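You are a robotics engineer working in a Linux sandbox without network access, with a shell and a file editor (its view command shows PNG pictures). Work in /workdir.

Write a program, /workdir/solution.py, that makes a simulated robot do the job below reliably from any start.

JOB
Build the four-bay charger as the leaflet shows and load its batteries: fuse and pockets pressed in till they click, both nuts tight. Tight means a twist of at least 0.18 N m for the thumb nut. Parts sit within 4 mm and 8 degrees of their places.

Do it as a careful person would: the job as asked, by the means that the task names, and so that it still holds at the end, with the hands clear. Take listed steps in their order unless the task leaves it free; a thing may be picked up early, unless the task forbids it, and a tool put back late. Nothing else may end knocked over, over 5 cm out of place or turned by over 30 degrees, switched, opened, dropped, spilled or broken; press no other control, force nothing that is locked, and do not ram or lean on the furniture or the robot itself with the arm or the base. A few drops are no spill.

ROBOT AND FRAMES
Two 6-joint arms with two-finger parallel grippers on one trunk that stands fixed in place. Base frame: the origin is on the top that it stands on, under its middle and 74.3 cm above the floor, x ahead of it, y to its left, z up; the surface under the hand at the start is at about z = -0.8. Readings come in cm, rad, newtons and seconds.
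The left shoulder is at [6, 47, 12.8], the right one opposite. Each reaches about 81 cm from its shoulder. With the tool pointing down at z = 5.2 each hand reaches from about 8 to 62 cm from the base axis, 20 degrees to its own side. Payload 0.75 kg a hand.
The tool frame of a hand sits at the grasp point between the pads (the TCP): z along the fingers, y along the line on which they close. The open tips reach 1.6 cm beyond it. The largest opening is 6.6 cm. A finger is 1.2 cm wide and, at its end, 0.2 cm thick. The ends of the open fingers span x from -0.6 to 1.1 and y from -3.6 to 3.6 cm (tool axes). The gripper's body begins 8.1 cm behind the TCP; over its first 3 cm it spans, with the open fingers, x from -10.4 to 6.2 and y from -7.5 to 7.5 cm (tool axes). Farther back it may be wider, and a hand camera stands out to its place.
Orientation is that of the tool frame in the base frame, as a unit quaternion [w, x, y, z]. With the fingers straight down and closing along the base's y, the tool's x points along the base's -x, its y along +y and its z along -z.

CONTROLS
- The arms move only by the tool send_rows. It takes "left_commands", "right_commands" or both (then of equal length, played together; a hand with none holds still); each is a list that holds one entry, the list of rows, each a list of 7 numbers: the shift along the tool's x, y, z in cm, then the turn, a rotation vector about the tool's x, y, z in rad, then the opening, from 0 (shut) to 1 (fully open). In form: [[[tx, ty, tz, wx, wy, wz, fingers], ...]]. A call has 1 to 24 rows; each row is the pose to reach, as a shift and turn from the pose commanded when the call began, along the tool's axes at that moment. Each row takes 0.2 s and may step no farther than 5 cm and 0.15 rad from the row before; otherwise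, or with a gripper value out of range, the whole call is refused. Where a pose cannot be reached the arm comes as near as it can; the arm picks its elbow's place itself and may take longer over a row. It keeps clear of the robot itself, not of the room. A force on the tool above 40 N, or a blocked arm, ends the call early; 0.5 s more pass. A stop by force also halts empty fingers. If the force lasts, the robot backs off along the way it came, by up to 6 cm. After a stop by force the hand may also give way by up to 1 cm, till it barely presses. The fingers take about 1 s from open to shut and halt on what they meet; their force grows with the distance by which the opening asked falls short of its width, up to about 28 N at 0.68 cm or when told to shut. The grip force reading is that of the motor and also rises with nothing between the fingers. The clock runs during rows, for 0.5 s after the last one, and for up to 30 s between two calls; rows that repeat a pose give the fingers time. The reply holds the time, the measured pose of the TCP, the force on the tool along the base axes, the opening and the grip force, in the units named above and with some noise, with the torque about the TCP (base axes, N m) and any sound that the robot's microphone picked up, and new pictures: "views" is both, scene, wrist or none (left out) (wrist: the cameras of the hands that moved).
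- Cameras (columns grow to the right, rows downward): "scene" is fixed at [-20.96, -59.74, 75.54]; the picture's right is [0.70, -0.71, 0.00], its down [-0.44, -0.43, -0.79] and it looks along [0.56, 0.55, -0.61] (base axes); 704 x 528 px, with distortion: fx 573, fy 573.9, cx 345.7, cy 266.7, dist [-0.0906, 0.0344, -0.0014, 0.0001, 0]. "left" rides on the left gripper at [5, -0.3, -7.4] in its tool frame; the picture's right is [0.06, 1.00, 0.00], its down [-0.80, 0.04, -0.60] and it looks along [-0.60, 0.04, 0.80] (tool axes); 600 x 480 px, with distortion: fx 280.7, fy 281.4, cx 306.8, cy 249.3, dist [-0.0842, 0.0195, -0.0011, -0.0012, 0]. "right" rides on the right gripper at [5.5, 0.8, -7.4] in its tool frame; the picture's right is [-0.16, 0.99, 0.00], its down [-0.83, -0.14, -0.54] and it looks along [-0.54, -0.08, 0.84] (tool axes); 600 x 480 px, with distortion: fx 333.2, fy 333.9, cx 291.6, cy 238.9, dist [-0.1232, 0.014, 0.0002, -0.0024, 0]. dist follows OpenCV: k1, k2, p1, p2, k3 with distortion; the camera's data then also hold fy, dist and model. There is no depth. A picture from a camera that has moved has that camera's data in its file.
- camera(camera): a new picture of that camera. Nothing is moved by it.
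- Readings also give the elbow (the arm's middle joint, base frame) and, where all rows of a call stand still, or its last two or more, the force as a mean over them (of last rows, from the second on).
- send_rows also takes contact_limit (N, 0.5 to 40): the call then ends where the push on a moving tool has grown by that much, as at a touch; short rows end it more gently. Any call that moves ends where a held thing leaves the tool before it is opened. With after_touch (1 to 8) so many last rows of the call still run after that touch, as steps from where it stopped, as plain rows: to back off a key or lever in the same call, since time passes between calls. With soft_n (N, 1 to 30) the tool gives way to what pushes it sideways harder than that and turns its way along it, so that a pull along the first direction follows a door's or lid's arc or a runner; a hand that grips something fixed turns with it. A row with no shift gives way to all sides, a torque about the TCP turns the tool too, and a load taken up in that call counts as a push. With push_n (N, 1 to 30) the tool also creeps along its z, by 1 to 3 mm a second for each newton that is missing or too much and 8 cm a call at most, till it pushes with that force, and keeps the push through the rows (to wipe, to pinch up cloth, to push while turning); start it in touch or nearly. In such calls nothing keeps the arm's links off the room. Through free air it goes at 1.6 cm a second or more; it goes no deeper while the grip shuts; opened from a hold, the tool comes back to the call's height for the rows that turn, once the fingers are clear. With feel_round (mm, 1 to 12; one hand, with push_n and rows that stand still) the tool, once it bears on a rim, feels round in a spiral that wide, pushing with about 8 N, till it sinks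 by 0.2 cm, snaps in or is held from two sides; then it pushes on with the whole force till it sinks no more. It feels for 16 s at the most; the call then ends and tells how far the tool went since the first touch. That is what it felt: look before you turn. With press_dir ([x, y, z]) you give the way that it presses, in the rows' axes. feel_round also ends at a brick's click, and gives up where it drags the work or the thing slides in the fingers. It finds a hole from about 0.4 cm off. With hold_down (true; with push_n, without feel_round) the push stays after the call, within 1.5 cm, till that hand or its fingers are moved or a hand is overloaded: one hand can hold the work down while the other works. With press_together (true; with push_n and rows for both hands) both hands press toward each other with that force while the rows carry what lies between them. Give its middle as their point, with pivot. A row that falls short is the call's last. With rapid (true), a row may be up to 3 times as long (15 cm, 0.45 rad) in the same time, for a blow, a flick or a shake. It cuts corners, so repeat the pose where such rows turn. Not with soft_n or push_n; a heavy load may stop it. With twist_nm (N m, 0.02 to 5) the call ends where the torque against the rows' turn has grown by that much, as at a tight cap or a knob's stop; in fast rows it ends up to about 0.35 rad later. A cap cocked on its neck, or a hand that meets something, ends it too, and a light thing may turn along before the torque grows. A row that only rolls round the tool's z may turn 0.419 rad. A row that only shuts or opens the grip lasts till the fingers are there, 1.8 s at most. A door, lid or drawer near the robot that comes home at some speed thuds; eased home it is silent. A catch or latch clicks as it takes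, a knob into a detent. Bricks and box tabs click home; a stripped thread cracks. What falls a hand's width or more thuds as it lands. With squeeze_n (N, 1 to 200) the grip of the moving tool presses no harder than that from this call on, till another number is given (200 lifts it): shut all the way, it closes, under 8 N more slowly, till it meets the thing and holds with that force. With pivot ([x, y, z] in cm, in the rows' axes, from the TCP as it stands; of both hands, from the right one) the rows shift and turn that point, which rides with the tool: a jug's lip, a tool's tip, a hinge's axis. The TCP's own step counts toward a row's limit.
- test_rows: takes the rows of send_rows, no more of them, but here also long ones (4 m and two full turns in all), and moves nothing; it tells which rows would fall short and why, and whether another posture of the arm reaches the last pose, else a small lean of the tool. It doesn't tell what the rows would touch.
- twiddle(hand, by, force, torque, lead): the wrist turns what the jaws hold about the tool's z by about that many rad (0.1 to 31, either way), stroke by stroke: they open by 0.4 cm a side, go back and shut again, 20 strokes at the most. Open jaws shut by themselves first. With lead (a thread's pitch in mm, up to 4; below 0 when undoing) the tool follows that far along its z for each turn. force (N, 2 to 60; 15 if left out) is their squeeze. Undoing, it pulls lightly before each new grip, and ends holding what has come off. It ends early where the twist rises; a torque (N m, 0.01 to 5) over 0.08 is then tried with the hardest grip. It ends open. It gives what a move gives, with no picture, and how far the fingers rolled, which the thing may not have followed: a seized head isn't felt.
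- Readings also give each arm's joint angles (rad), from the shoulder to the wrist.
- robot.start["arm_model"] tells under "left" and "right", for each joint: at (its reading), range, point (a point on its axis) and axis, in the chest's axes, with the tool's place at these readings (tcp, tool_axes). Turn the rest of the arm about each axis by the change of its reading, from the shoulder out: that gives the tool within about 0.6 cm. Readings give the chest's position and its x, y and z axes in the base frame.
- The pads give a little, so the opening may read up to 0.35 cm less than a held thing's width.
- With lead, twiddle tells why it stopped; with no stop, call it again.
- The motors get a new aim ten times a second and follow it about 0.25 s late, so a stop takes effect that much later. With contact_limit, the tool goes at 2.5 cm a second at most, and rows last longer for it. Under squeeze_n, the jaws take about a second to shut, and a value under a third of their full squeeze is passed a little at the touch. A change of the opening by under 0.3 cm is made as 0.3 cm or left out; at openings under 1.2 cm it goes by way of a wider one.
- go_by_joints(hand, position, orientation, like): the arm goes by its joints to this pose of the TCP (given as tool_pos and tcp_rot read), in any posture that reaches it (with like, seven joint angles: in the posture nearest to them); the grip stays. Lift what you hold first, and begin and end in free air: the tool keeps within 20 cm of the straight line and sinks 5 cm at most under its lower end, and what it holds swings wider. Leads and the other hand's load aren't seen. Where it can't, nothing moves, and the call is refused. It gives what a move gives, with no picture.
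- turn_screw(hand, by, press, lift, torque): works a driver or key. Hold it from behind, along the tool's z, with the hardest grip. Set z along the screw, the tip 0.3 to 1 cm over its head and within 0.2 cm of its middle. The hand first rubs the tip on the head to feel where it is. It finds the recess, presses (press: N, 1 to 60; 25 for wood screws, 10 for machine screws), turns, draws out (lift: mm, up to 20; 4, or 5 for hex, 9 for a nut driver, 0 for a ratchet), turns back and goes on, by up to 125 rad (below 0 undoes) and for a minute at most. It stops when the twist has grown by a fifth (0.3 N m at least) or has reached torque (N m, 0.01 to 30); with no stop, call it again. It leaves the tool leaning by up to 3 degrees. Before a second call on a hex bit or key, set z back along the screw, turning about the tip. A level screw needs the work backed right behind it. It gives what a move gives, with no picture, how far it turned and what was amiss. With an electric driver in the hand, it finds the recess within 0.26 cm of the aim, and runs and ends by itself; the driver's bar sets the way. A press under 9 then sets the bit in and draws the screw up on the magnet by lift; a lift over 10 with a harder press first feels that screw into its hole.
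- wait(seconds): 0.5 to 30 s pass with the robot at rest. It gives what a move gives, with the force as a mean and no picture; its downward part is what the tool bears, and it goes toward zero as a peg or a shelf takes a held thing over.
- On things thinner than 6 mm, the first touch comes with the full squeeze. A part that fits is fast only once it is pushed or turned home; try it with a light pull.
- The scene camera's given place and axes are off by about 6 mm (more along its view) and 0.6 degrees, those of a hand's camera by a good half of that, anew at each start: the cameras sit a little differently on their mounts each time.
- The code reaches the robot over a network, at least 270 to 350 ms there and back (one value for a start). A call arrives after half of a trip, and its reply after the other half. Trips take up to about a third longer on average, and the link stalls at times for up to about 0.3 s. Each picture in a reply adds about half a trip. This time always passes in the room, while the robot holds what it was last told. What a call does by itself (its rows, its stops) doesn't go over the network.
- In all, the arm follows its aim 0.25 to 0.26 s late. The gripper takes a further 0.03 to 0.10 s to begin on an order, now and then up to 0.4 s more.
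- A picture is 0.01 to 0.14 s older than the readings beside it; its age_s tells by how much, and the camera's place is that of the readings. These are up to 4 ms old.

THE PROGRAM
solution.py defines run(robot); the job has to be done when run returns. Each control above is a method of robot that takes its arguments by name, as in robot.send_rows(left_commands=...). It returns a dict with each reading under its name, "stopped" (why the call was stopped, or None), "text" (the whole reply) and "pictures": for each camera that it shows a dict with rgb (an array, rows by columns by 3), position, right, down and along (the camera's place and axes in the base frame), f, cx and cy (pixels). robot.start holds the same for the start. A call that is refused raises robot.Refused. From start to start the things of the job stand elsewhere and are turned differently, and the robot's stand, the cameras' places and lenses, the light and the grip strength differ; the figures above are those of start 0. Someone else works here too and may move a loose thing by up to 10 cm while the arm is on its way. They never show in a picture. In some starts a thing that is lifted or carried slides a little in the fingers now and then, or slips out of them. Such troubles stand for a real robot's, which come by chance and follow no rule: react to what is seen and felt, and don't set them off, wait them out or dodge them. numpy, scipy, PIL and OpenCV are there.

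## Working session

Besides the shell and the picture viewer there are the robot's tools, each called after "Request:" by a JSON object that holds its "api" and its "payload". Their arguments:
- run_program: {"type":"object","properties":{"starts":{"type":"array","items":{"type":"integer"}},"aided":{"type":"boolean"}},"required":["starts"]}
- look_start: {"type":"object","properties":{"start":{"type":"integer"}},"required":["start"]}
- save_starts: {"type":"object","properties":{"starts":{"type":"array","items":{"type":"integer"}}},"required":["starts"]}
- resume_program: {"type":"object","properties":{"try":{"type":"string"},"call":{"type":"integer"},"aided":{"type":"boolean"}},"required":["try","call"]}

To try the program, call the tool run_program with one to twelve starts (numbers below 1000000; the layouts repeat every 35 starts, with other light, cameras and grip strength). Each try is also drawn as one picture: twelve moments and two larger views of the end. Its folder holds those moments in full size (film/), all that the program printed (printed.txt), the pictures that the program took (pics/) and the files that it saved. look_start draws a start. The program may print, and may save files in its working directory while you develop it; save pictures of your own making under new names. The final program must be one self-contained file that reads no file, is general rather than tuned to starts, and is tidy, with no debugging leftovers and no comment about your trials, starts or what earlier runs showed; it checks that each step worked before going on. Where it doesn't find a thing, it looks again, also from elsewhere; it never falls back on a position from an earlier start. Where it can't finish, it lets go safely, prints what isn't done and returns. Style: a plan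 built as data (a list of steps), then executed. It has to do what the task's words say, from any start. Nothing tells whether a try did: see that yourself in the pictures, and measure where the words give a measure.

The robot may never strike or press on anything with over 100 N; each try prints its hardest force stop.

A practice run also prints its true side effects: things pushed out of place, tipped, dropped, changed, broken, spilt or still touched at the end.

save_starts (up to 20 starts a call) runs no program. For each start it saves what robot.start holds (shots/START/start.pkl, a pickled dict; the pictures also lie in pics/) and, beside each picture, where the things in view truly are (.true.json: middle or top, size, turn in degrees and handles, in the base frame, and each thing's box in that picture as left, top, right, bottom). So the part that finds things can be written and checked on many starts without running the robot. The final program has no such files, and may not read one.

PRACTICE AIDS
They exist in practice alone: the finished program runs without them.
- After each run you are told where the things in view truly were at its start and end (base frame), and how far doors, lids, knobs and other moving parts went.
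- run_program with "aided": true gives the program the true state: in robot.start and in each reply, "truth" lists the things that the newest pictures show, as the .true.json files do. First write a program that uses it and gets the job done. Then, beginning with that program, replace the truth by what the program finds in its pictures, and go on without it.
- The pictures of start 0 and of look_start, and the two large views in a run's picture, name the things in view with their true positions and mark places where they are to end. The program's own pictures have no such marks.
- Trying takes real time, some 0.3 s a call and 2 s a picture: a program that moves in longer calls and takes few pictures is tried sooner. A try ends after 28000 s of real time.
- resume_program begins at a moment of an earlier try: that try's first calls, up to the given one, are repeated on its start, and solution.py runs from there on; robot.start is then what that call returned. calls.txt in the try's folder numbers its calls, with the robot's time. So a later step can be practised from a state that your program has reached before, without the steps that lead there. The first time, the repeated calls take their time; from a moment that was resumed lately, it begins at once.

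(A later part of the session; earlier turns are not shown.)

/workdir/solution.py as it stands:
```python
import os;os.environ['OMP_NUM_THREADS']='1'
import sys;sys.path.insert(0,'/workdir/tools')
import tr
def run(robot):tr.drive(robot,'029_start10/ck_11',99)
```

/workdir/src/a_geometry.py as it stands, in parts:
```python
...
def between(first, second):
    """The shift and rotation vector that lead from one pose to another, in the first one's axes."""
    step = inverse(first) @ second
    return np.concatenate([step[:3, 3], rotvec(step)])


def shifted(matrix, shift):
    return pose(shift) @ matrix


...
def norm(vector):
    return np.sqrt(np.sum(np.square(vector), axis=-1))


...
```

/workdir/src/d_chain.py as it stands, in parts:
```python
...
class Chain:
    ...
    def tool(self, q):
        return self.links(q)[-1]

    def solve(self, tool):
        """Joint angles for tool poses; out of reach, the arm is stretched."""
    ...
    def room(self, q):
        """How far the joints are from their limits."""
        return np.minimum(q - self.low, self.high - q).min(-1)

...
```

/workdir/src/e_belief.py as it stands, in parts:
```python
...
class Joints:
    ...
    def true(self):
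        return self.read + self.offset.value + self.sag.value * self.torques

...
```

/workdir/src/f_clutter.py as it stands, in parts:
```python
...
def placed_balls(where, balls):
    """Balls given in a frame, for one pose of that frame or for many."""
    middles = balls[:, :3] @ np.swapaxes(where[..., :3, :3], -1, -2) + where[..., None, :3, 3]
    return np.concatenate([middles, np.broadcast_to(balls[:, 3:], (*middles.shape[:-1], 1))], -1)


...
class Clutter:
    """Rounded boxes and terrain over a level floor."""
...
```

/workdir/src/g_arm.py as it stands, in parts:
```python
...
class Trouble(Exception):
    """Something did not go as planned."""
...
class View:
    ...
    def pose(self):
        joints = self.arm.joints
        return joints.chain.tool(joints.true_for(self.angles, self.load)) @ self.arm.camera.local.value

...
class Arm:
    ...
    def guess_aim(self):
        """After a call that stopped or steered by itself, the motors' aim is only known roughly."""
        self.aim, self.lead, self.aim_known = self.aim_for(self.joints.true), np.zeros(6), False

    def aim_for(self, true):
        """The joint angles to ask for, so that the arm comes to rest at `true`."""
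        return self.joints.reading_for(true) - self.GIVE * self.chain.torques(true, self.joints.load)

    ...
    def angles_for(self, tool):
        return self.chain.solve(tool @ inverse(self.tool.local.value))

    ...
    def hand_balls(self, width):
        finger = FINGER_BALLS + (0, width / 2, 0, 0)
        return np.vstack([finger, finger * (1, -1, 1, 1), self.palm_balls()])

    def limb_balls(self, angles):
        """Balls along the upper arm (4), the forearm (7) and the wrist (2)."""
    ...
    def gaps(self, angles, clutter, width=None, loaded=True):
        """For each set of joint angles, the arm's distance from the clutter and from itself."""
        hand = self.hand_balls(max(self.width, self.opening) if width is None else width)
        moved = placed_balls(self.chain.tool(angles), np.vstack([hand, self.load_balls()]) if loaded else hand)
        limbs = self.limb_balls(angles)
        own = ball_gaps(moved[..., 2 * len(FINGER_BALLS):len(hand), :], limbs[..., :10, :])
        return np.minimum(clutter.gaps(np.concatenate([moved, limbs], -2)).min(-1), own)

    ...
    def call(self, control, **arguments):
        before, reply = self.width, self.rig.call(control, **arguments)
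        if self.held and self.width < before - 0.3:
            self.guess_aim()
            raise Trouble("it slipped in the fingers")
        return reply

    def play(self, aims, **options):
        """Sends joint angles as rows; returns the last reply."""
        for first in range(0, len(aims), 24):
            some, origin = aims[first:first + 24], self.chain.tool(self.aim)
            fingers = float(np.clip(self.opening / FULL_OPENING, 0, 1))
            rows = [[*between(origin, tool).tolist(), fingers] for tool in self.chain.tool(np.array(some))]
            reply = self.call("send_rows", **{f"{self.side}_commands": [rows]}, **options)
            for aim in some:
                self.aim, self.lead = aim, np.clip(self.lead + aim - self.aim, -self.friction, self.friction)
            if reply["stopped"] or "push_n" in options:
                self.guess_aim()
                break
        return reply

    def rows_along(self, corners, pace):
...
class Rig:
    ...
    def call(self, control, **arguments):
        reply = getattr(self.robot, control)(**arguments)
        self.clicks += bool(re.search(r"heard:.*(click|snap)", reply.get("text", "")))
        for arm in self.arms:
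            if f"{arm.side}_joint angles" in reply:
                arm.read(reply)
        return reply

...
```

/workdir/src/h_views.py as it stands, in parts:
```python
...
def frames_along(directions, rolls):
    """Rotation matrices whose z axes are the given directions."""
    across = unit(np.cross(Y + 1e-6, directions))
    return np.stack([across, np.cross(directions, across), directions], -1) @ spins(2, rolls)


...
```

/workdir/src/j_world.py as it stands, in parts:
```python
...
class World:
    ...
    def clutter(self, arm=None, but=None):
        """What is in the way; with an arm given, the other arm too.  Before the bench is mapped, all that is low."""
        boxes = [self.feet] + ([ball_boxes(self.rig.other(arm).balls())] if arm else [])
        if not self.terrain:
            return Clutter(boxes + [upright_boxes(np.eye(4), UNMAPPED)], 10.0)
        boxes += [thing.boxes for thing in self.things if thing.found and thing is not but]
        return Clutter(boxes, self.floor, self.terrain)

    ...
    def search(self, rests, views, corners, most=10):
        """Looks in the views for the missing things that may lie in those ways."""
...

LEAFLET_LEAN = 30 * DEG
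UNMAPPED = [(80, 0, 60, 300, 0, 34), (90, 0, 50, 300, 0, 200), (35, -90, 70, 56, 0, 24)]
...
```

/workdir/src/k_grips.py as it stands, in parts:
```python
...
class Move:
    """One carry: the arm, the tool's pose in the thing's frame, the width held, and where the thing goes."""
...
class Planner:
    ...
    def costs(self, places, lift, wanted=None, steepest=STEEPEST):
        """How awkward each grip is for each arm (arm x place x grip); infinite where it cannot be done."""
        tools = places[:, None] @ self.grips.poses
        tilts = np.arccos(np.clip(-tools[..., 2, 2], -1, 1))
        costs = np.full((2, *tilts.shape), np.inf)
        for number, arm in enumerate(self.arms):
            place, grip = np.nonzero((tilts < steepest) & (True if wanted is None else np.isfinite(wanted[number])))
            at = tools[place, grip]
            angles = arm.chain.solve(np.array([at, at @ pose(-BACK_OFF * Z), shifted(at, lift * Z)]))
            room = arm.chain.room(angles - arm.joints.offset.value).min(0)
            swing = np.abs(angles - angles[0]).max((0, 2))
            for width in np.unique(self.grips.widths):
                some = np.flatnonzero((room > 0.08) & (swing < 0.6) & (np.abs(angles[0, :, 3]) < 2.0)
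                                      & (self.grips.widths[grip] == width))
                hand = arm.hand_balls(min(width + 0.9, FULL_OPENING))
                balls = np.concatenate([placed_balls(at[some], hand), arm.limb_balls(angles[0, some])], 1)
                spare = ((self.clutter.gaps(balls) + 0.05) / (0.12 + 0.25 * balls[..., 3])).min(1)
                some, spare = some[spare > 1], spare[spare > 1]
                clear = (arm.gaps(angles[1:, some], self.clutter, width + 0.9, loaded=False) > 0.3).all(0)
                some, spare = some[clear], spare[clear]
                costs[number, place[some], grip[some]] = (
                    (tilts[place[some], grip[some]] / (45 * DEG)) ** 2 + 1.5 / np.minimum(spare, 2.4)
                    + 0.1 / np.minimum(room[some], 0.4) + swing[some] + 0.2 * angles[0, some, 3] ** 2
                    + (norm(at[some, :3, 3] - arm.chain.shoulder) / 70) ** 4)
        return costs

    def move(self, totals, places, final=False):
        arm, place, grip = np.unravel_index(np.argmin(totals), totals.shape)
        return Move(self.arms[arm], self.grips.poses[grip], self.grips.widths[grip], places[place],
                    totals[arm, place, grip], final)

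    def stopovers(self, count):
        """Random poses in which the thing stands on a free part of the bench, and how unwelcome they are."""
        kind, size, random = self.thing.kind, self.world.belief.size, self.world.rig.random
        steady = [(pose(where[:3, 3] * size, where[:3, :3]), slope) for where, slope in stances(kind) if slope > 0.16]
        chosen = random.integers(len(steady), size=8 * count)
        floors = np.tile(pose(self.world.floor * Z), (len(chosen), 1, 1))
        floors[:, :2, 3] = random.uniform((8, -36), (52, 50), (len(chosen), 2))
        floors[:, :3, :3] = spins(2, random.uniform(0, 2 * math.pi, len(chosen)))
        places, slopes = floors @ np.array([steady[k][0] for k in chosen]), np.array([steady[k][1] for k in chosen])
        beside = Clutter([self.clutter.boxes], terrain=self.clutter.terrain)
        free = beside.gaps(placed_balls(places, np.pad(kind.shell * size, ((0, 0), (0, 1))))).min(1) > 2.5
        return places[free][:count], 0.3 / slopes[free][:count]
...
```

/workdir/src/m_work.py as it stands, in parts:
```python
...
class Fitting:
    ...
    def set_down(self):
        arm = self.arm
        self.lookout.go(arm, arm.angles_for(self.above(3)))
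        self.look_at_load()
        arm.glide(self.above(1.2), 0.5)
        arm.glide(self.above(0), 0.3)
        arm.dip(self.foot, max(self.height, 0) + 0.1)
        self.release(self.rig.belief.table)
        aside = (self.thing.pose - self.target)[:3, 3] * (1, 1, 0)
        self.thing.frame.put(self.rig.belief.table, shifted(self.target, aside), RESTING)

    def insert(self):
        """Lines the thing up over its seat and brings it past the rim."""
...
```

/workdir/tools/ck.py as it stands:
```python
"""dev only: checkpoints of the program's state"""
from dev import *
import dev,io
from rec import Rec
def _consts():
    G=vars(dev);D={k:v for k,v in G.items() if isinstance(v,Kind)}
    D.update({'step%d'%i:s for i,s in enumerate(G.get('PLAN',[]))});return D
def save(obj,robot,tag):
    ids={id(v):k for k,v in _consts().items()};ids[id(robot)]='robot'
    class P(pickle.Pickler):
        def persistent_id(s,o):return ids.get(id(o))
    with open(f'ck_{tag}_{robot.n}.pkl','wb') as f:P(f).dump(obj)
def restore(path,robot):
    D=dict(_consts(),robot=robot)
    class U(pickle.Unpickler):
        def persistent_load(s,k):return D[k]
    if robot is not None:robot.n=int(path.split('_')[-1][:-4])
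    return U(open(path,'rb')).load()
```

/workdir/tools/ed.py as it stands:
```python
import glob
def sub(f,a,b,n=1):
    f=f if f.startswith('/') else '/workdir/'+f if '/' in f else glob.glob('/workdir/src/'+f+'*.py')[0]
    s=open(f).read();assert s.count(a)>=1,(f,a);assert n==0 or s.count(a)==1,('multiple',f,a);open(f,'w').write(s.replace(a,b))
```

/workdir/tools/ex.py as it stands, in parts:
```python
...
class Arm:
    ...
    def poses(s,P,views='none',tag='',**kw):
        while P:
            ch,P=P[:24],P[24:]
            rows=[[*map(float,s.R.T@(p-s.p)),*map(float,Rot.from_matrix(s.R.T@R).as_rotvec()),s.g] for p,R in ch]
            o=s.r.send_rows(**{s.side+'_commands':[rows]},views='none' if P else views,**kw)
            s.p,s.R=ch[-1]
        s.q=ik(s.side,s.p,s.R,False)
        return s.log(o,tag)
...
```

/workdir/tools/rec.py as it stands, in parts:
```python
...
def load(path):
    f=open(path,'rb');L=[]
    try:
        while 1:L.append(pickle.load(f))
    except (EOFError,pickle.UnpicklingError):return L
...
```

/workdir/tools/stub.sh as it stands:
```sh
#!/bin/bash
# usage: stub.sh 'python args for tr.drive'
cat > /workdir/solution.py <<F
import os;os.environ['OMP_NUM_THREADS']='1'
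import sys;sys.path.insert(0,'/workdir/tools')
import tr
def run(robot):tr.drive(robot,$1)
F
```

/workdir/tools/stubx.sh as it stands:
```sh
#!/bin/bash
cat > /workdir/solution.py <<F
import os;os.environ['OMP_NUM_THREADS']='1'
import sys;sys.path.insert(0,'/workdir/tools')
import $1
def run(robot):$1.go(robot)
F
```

View /workdir/runs/030_start10/film.png

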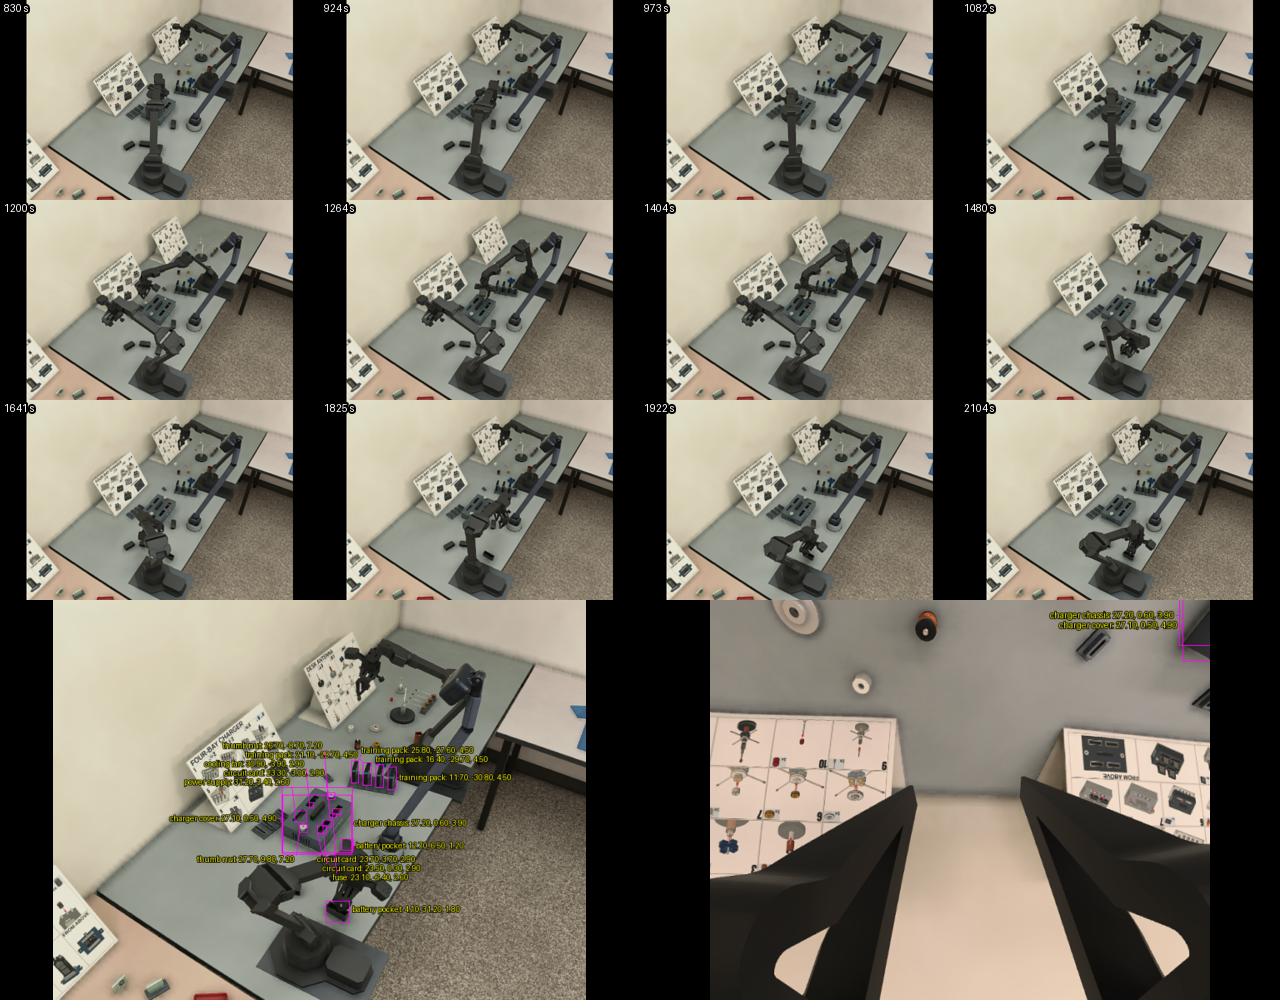

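```bash
cd /workdir && cat > tools/e_body.py <<'E'
from x import *
def go(robot):
    rig=Rig(robot);a=rig.arms[0];O=a.chain.tool(a.joints.read);out=[]
    def test(T):
        rows=[[*between(O,P).tolist(),.6] for P in (shifted(T,16*Z),T)]
        o=robot.test_rows(left_commands=[rows]);t=o['text'];out.append((T,t));return t
    first=1
    for y in (36,33,30,26,20,12,5):
        s=''
        for x in (-4,0,3,6,9,12,15):
            b=math.atan2(y-47,x-6)
            T=pose((x,y,1.0),rot(b*Z)@rot(math.pi*Y)@rot(math.pi*Z*0))
            t=test(T)
            if first:print(t);first=0
            m=re.findall(r'row (\d): ([^;]*); short by ([\d.]+)',t)
            s+='%12s'%(' '.join('%s%s%s'%(r,'B' if 'body' in w else '?',d) for r,w,d in m) or '.')
        print('%3d'%y,s)
    pickle.dump(out,open('out.pkl','wb'))
E
tools/stubx.sh e_body
```

```text
(no output)
```

Request:
{"api": "run_program", "payload": {"starts": [10], "aided": true}}

```text
start 10: the program ran to its end; ended at 16 s after 49 calls; force stops 0; side effects: none; picture: runs/031_start10/film.png
truly, at the start (base frame, cm): charger chassis middle [27.4, 0.4, 3.9], turned -94.0 degrees; power supply middle [42.2, -29.2, 1.8], turned 76.0 degrees; circuit card middle [43.6, 11.5, 2.7], turned 78.0 degrees; circuit card middle [42.6, 9.2, 2.7], turned 77.0 degrees; circuit card middle [41.8, 5.5, 2.7], turned 77.0 degrees; circuit card middle [40.9, 1.8, 2.7], turned 77.0 degrees; cooling fan middle [33.8, 18.5, 2.1], turned 91.0 degrees; capacitor middle [14.9, -2.4, 1.8], turned -179.0 degrees; charger cover middle [43.7, 32.6, 4.0], turned -84.0 degrees; training pack middle [11.7, -30.8, 4.5], turned 103.0 degrees; training pack middle [16.4, -29.7, 4.5], turned 103.0 degrees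; training pack middle [21.1, -28.7, 4.5], turned 103.0 degrees; training pack middle [25.8, -27.6, 4.5], turned 103.0 degrees; fuse middle [28.9, -17.0, 0.5], turned 65.0 degrees; thumb nut middle [39.9, -2.9, 0.8], turned 79.0 degrees; thumb nut middle [40.3, -12.6, 0.8], turned -26.0 degrees
truly, at the end (base frame, cm): charger chassis middle [27.4, 0.4, 3.9], turned -94.0 degrees; power supply middle [42.2, -29.2, 1.8], turned 76.0 degrees; circuit card middle [43.6, 11.5, 2.7], turned 78.0 degrees; circuit card middle [42.6, 9.2, 2.7], turned 77.0 degrees; circuit card middle [41.8, 5.5, 2.7], turned 77.0 degrees; circuit card middle [40.9, 1.8, 2.7], turned 77.0 degrees; cooling fan middle [33.8, 18.5, 2.1], turned 91.0 degrees; capacitor middle [14.9, -2.4, 1.8], turned -179.0 degrees; charger cover middle [43.7, 32.6, 4.0], turned -84.0 degrees; training pack middle [11.7, -30.8, 4.5], turned 103.0 degrees; training pack middle [16.4, -29.7, 4.5], turned 103.0 degrees; training pack middle [21.1, -28.7, 4.5], turned 103.0 degrees; training pack middle [25.8, -27.6, 4.5], turned 103.0 degrees; fuse middle [28.9, -17.0, 0.5], turned 65.0 degrees; thumb nut middle [39.9, -2.9, 0.8], turned 79.0 degrees; thumb nut middle [40.3, -12.6, 0.8], turned -26.0 degrees
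left hand would fall short: row 2 (row 2: the arm would meet the robot's body; short by 5.5 cm and 0.0 rad; no clear posture reaches the last pose from here; it does with the tool turned by [0.524, 0.017, 0.0] rad about the base axes)
 36        2B5.5       2B4.5       2B9.5       2B9.6       2B7.3       2B3.6       2B0.4
 33            .       2B0.6       2B0.5       2B0.6       2B0.6           .           .
 30            .           .           .           .           .           .           .
 26            .           .           .           .           .           .           .
 20            .           .           .           .           .           .           .
 12        1B2.3      2B12.6       2B1.0           .           .           .           .
  5        1B2.8      2B10.2       2B5.1       2B5.0       2B1.2           .           .
```

```bash
cd /workdir && grep -l "robot's body" runs/*/log.txt; cat > tools/e_body.py <<'E'
from x import *
def go(robot):
    rig=Rig(robot);W=World(rig);out=[];rn=np.random.default_rng(1);C=Clutter([W.feet])
    for a in rig.arms:
      O=a.chain.tool(a.joints.read);n=0;sg=np.sign(a.chain.shoulder[1])
      while n<170:
        tilt=rn.uniform(0,1.1);b=rn.uniform(0,6.3)
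        T=pose((rn.uniform(-4,24),sg*rn.uniform(-8,62),rn.uniform(.5,5)),frames_along(np.array([[math.sin(tilt)*math.cos(b),math.sin(tilt)*math.sin(b),-math.cos(tilt)]]),rn.uniform(0,6.3,1))[0])
        q=a.chain.solve(np.array([T,shifted(T,6*Z)]))
        if a.chain.room(q).min()<.1 or abs(q[:,3]).max()>2 or not 0<a.gaps(q[0],C,4.)<2.9:continue
        t=robot.test_rows(**{a.side+'_commands':[[[*between(O,P).tolist(),.6] for P in (shifted(T,12*Z),T)]]})['text'];n+=1
        out.append((a.side,T,t))
    pickle.dump((robot.start,out),open('out.pkl','wb'))
E
```

```text
runs/030_start10/log.txt
```

Request:
{"api": "run_program", "payload": {"starts": [10], "aided": true}}

```text
start 10: the program ran to its end; ended at 112 s after 340 calls; force stops 0; side effects: none; picture: runs/032_start10/film.png
truly, at the start (base frame, cm): charger chassis middle [27.4, 0.4, 3.9], turned -94.0 degrees; power supply middle [42.2, -29.2, 1.8], turned 76.0 degrees; circuit card middle [43.6, 11.5, 2.7], turned 78.0 degrees; circuit card middle [42.6, 9.2, 2.7], turned 77.0 degrees; circuit card middle [41.8, 5.5, 2.7], turned 77.0 degrees; circuit card middle [40.9, 1.8, 2.7], turned 77.0 degrees; cooling fan middle [33.8, 18.5, 2.1], turned 91.0 degrees; capacitor middle [14.9, -2.4, 1.8], turned -179.0 degrees; charger cover middle [43.7, 32.6, 4.0], turned -84.0 degrees; training pack middle [11.7, -30.8, 4.5], turned 103.0 degrees; training pack middle [16.4, -29.7, 4.5], turned 103.0 degrees; training pack middle [21.1, -28.7, 4.5], turned 103.0 degrees; training pack middle [25.8, -27.6, 4.5], turned 103.0 degrees; fuse middle [28.9, -17.0, 0.5], turned 65.0 degrees; thumb nut middle [39.9, -2.9, 0.8], turned 79.0 degrees; thumb nut middle [40.3, -12.6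, 0.8], turned -26.0 degrees
truly, at the end (base frame, cm): charger chassis middle [27.4, 0.4, 3.9], turned -94.0 degrees; power supply middle [42.2, -29.2, 1.8], turned 76.0 degrees; circuit card middle [43.6, 11.5, 2.7], turned 78.0 degrees; circuit card middle [42.6, 9.2, 2.7], turned 77.0 degrees; circuit card middle [41.8, 5.5, 2.7], turned 77.0 degrees; circuit card middle [40.9, 1.8, 2.7], turned 77.0 degrees; cooling fan middle [33.8, 18.5, 2.1], turned 91.0 degrees; capacitor middle [14.9, -2.4, 1.8], turned -179.0 degrees; charger cover middle [43.7, 32.6, 4.0], turned -84.0 degrees; training pack middle [11.7, -30.8, 4.5], turned 103.0 degrees; training pack middle [16.4, -29.7, 4.5], turned 103.0 degrees; training pack middle [21.1, -28.7, 4.5], turned 103.0 degrees; training pack middle [25.8, -27.6, 4.5], turned 103.0 degrees; fuse middle [28.9, -17.0, 0.5], turned 65.0 degrees; thumb nut middle [39.9, -2.9, 0.8], turned 79.0 degrees; thumb nut middle [40.3, -12.6, 0.8], turned -26.0 degrees
```

```bash
cd /workdir/tmp && cat > ../tools/t_body.py <<'E'
from x import *
st,out=pickle.load(open('/workdir/runs/032_start10/out.pkl','rb'))
class R:start=st
rig=Rig(R);W=World(rig);rows=[]
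for side,T,t in out:
    a=rig.arms[side=='right'];q=a.chain.solve(T)
    m=re.findall(r'row (\d): ([^;]*); short by ([\d.]+)',t);m=[x for x in m if x[0]=='2']
    B=np.vstack([placed_balls(T,a.hand_balls(4.)),a.limb_balls(q)])
    g=np.array([Clutter([b[None]]).gaps(B) for b in W.feet]);i,j=np.unravel_index(g.argmin(),g.shape)
    own=a.gaps(q,Clutter([W.feet+999]),4.)
    nf=2*len(FINGER_BALLS)
    key='own' if own<g.min() else ('T%d'%i if i<len(TRUNK) else 'F%d'%((i-len(TRUNK))%len(ARM_FOOT)))+('f' if j<nf else 'p' if j<nf+11 else 'l')
    rows.append((key,min(own,g.min()),('B' if 'body' in m[0][1] else '?') if m else '',float(m[0][2]) if m else 0,T[:3,3]))
for k in sorted({r[0] for r in rows}):
    print(k,' '.join('%.1f%s'%(r[1],r[2]) for r in sorted((r for r in rows if r[0]==k),key=lambda r:r[1])))
print([(r[0],round(float(r[1]),1),r[3],r[4].round().tolist()) for r in rows if r[2]=='B' and r[1]>2.3])
E
OMP_NUM_THREADS=1 python ../tools/t_body.py; cd /workdir; OMP_NUM_THREADS=1 python - <<'E'
import json,glob
import numpy as np
for n in range(20):
    S={}
    for f in glob.glob(f'shots/{n}/pics/*.true.json'):
        j=json.load(open(f));j=j if isinstance(j,list) else j.get('things',j)
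        for t in j:
            c=t.get('centre') or t.get('middle')
            if c and c[0]<24 and (abs(c[1])>29 or np.hypot(*c[:2])<13):S[t['name'][-6:],tuple(np.round(c[:2]).astype(int).tolist())]=1
    print(n,*S)
E
```

```text
F0f 0.0 0.1B 0.1B 0.2 0.2B 0.2B 0.3B 0.3 0.3 0.3B 0.3B 0.4B 0.4 0.4B 0.5 0.5B 0.5B 0.5 0.5 0.5B 0.5B 0.6 0.6B 0.6 0.6 0.6 0.7 0.7 0.8B 0.8 0.8B 0.9 0.9 0.9 1.0 1.1B 1.1B 1.1 1.1 1.2 1.3 1.3 1.3 1.4 1.4B 1.4 1.4B 1.5 1.5 1.5 1.6 1.6 1.6B 1.7 1.7B 1.8 1.8 1.8 1.8 1.8 1.8 1.8B 1.8 1.9 1.9B 1.9 2.0 2.0B 2.1 2.1B 2.2 2.2 2.2B 2.3B 2.3 2.3 2.3B 2.3 2.3 2.4 2.4 2.4 2.4 2.4 2.5 2.5 2.5 2.5 2.6 2.6 2.7 2.7 2.8 2.8 2.8 2.9 2.9 2.9B 2.9
F0p 0.3 0.6B 1.1 1.3B 1.6 2.0 2.1 2.2 2.8 2.9
F1f 0.0 0.0B 0.1B 0.1B 0.1B 0.1B 0.2B 0.3B 0.4B 0.4 0.4B 0.5B 0.7B 0.7B 1.0B 1.1B 1.2B 1.5 1.7B 1.9B 2.0B 2.1B 2.1B 2.1 2.6B
F1p 0.0B 0.0B 0.0 0.1B 0.2B 0.2 0.2 0.2B 0.2B 0.2B 0.2B 0.3 0.3 0.4 0.4B 0.4B 0.5 0.5 0.5 0.6B 0.6B 0.6B 0.7 0.7B 0.8B 0.8B 0.9 1.0B 1.1B 1.2B 1.3B 1.3B 1.3B 1.4 1.4 1.5B 1.6B 1.7 1.8 1.8B 2.0B 2.0 2.0 2.2B 2.2 2.3 2.3 2.3 2.3 2.3B 2.3 2.5 2.6 2.6 2.6B 2.6 2.7 2.8 2.8 2.8B 2.8B 2.8 2.9 2.9
F2l 1.2B 1.9B
F2p 0.2 0.3B 0.4 0.4 0.5 0.6 0.6 0.8 0.9B 1.1 1.2 1.2 1.7B 2.3 2.8
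F3p 0.4
T0f 0.5 0.8B 1.1 1.1 1.4 1.6 2.6
T0p 0.7 1.0 1.2 1.9 2.6
T1f 0.3B 0.5 0.7B 1.1 1.3 1.4 2.1 2.3 2.7 2.7 2.7
T1p 0.2
T2f 0.1B 0.2 1.1 2.4
T2l 1.0 1.2 1.3 1.7 2.5 2.9
T2p 0.3 0.3 0.3 0.4 0.4 0.5 0.6 0.7 0.7 0.7 0.8B 0.8 0.9 0.9 0.9 1.0 1.0 1.0 1.1 1.2 1.2 1.2 1.3 1.3 1.3 1.4 1.5 1.6 1.7 1.7 1.9 2.0 2.0 2.1 2.3 2.3 2.3 2.3 2.3 2.4 2.4 2.4 2.5 2.5 2.6 2.6 2.6 2.6 2.7 2.9
T3l 0.2
T3p 0.1
T4l 1.0 1.3 2.1
T4p 0.1 1.1 1.1 1.5 1.8 2.2
own 0.4 1.1 1.1 1.2 1.3 1.4 1.5 1.5 1.5 1.5 1.6 1.6 2.0 2.0 2.1 2.1 2.1 2.3 2.3 2.4 2.5 2.5 2.5 2.6 2.7 2.7 2.8 2.8 2.8
[('F0f', 2.9, 3.6, [22.0, 47.0, 2.0]), ('F0f', 2.3, 5.9, [5.0, 32.0, 3.0]), ('F1p', 2.3, 0.4, [-3.0, -28.0, 2.0]), ('F1p', 2.8, 1.4, [5.0, -30.0, 5.0]), ('F1p', 2.8, 1.8, [2.0, -29.0, 4.0]), ('F1f', 2.6, 2.0, [-4.0, -34.0, 5.0]), ('F1p', 2.6, 0.6, [24.0, -52.0, 1.0])]
0 ('acitor', (6, 6))
1
2 ('g pack', (23, -38))
3
4
5 ('fuse', (23, -31))
6
7
8 ('supply', (19, 30)) ('ng fan', (11, -33))
9 ('g pack', (22, -35)) ('mb nut', (3, -33))
10 ('g pack', (12, -31)) ('g pack', (16, -30))
11 ('g pack', (21, -34))
12 ('supply', (12, 33)) ('acitor', (9, -8)) ('pocket', (2, 13))
13 ('acitor', (18, -33))
14
15 ('acitor', (15, -35)) ('g pack', (20, -47))
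16
17 ('mb nut', (19, -44))
18
19 ('g pack', (18, -35)) ('g pack', (23, -36))
```

```bash
cd /workdir/tmp && python - <<'E'
import pickle,re,collections
st,out=pickle.load(open('/workdir/runs/032_start10/out.pkl','rb'))
for k,v in collections.Counter(re.sub(r'-?[\d.]+(?= cm| rad|,|\])|left|right','#',t) for _,_,t in out).most_common(14):print(v,k[:420])
E
```

```text
159 every row is in reach
62 # hand would fall short: row 2 (row 2: the arm would meet the robot's body; short by # cm and # rad; no clear posture reaches the last pose from here; it does with the tool turned by [#, #, #] rad about the base axes)
43 # hand would fall short: row #, 2 (row 1: joint 6 at its end (1 is at the shoulder); short by # cm and # rad; another posture of the arm reaches the last pose)
27 # hand would fall short: row 2 (row 2: the arm would meet the robot's body; short by # cm and # rad; no clear posture reaches the last pose from here)
13 # hand would fall short: row #, 2 (row 1: joint 6 at its end (1 is at the shoulder); short by # cm and # rad; no clear posture reaches the last pose from here; it does with the tool turned by [#, #, #] rad about the base axes)
10 # hand would fall short: row #, 2 (row 1: the arm would meet the robot's body; short by # cm and # rad; no clear posture reaches the last pose from here)
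6 # hand would fall short: row #, 2 (row 1: joint 6 at its end (1 is at the shoulder); short by # cm and # rad; no clear posture reaches the last pose from here)
5 # hand would fall short: row 1 (row 1: joint 5 at its end (1 is at the shoulder); short by # cm and # rad; another posture of the arm reaches the last pose)
5 # hand would fall short: row 2 (row 2: the arm would meet the robot's body; short by # cm and # rad; another posture of the arm reaches the last pose)
3 # hand would fall short: row #, 2 (row 1: the arm would meet the robot's body; short by # cm and # rad; another posture of the arm reaches the last pose)
2 # hand would fall short: row #, 2 (row 1: the arm would meet the robot's body; short by # cm and # rad; no clear posture reaches the last pose from here; it does with the tool turned by [#, #, #] rad about the base axes)
2 # hand would fall short: row #, 2 (row 1: the arm can't take that pose from this posture; short by # cm and # rad; no clear posture reaches the last pose from here)
1 # hand would fall short: row 1 (row 1: the arm is stretched; short by # cm and # rad; another posture of the arm reaches the last pose)
1 # hand would fall short: row #, 2 (row 1: the arm can't take that pose from this posture; short by # cm and # rad; another posture of the arm reaches the last pose)
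```

```bash
cd /workdir/tools
python - <<'E'
from ed import sub
sub('g_arm','''            if reply["stopped"] or "push_n" in options:
                self.guess_aim()
                break
        return reply
''','''            if "out of reach" in reply["text"]:
                self.guess_aim()
                raise Trouble(f"the {self.side} arm does not get there")
            if reply["stopped"] or "push_n" in options:
                self.guess_aim()
                break
        return reply

    def may_reach(self, tool):
        """Asks the robot, which keeps its hands off its own body, whether it would take a pose."""
        origin, goal = self.chain.tool(self.aim), self.chain.tool(self.aim_for(self.angles_for(tool)))
        rows = [[*between(origin, shifted(goal, height * Z)).tolist(), 0.8] for height in (12, -0.4)]
        text = self.rig.call("test_rows", **{f"{self.side}_commands": [rows]})["text"]
        return not re.search("no clear posture|row 2: the arm would meet", text)
''')
sub('k_grips','''    def move(self, totals, places, final=False):
        arm, place, grip = np.unravel_index(np.argmin(totals), totals.shape)
        return Move(self.arms[arm], self.grips.poses[grip], self.grips.widths[grip], places[place],
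                    totals[arm, place, grip], final)
''','''    def move(self, totals, places, final=False):
        """The cheapest carry with a grip that the robot will take."""
        while True:
            arm, place, grip = np.unravel_index(np.argmin(totals), totals.shape)
            move = Move(self.arms[arm], self.grips.poses[grip], self.grips.widths[grip], places[place],
                        totals[arm, place, grip], final)
            tool = self.thing.pose @ move.grip
            cramped = self.cramping(placed_balls(tool, move.arm.hand_balls(FULL_OPENING))) > 0
            if np.isinf(move.cost) or move.arm.held or not cramped or move.arm.may_reach(tool):
                return move
            totals[arm, :, grip] = self.taking[arm, grip] = np.inf

    def cramping(self, balls):
        """By how much the balls are nearer than 4 cm to the robot's feet."""
        return Clutter.FAR - Clutter([self.world.feet]).gaps(balls + (0, 0, 0, 4 - Clutter.FAR)).min(-1)
''')
sub('k_grips','''                some, spare = some[spare > 1], spare[spare > 1]
                clear = (arm.gaps(angles[1:, some], self.clutter, width + 0.9, loaded=False) > 0.3).all(0)
                some, spare = some[clear], spare[clear]
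''','''                some, spare = some[spare > 1], spare[spare > 1]
                clear = (arm.gaps(angles[1:, some], self.clutter, width + 0.9, loaded=False) > 0.3).all(0)
                some, spare = some[clear], spare[clear]
                cramping = self.cramping(placed_balls(at[some], hand))
''')
sub('k_grips','''                    + (norm(at[some, :3, 3] - arm.chain.shoulder) / 70) ** 4)
''','''                    + (norm(at[some, :3, 3] - arm.chain.shoulder) / 70) ** 4
                    + (cramping if wanted is None else np.where(cramping > 0, np.inf, 0)))
''')
sub('j_world','''        boxes = [self.feet] + ([ball''','''        boxes = [self.feet + FEET_MARGIN * np.eye(16)[6]] + ([ball''')
sub('j_world','''LEAFLET_LEAN = 30''','''FEET_MARGIN = 0.8    # cm that the robot keeps off its own body at the least
LEAFLET_LEAN = 30''')
sub('m_work','''        arm.dip(self.foot, max(self.height, 0) + 0.1)
        self.release''','''        arm.dip(self.foot, max(self.height, 0) + 0.1)
        if self.height > 0.3:
            arm.dip(self.foot, 0.3)
        if self.height > 0.5:
            raise Trouble("something is in the way where it was to stand")
        self.release''')
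E
cd /tmp && python -c "
import sys;sys.path.insert(0,'/workdir/tools');import tr;print('ok')"; /workdir/tools/stub.sh "'029_start10/ck_11',99"
```

```text
ok
```

Request:
{"api": "resume_program", "payload": {"try": "029_start10", "call": 750, "aided": true}}

```text
start 10: the program ran to its end; ended at 2538 s after 504 calls; force stops 0; side effects: none; picture: runs/033_start10/film.png
truly, at the start (base frame, cm): charger chassis middle [27.4, 0.4, 3.9], turned -94.0 degrees; power supply middle [42.2, -29.2, 1.8], turned 76.0 degrees; circuit card middle [43.6, 11.5, 2.7], turned 78.0 degrees; circuit card middle [42.6, 9.2, 2.7], turned 77.0 degrees; circuit card middle [41.8, 5.5, 2.7], turned 77.0 degrees; circuit card middle [40.9, 1.8, 2.7], turned 77.0 degrees; cooling fan middle [33.8, 18.5, 2.1], turned 91.0 degrees; capacitor middle [14.9, -2.4, 1.8], turned -179.0 degrees; charger cover middle [43.7, 32.6, 4.0], turned -84.0 degrees; training pack middle [11.7, -30.8, 4.5], turned 103.0 degrees; training pack middle [16.4, -29.7, 4.5], turned 103.0 degrees; training pack middle [21.1, -28.7, 4.5], turned 103.0 degrees; training pack middle [25.8, -27.6, 4.5], turned 103.0 degrees; fuse middle [28.9, -17.0, 0.5], turned 65.0 degrees; thumb nut middle [39.9, -2.9, 0.8], turned 79.0 degrees; thumb nut middle [40.3, -12.6, 0.8], turned -26.0 degrees
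truly, at the end (base frame, cm): charger chassis middle [27.2, 0.6, 3.9], turned -93.0 degrees; charger cover middle [27.1, 0.5, 4.9], turned -93.0 degrees; training pack middle [22.1, -3.1, 11.5], turned 86.0 degrees; training pack middle [32.3, 4.5, 10.6], turned -93.0 degrees; training pack middle [22.5, 5.1, 10.6], turned -94.0 degrees; training pack middle [31.7, -4.0, 10.6], turned -93.0 degrees; thumb nut middle [26.7, -8.7, 7.2], turned 36.0 degrees; thumb nut middle [27.7, 9.8, 7.2], turned -64.0 degrees; battery pocket middle [21.9, -3.5, 7.3], turned 86.0 degrees; battery pocket middle [31.8, -4.1, 7.3], turned 87.0 degrees; battery pocket middle [22.4, 5.1, 7.3], turned -93.0 degrees; battery pocket middle [32.3, 4.5, 7.3], turned -93.0 degrees; leaflet middle [60.8, -3.0, 13.2], turned -94.0 degrees; fuse holder middle [35.3, -24.0, 0.9], turned -121.0 degrees; card holder middle [42.2, 7.6, 0.8], turned -104.0 degrees; battery holder middle [18.8, -29.2, 1.1], turned 13.0 degrees
862 The pocket: it slipped in the fingers.
1187 The pack: it is not to be found.
1253 The pack: no grip brings it to its seat.
1254 The pack: no grip brings it to its seat.
1254 The pack: no grip brings it to its seat.
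1254 The pack: no grip brings it to its seat.
1254 The pack: no grip brings it to its seat.
1254 The pack: no grip brings it to its seat.
1254 The pack: no grip brings it to its seat.
1254 The pack: no grip brings it to its seat.
1254 The pack: no grip brings it to its seat.
1254 The pack: no grip brings it to its seat.
1254 The pack: no grip brings it to its seat.
GAVE UP at step 18 the pack could not be fitted
cpu 133
```

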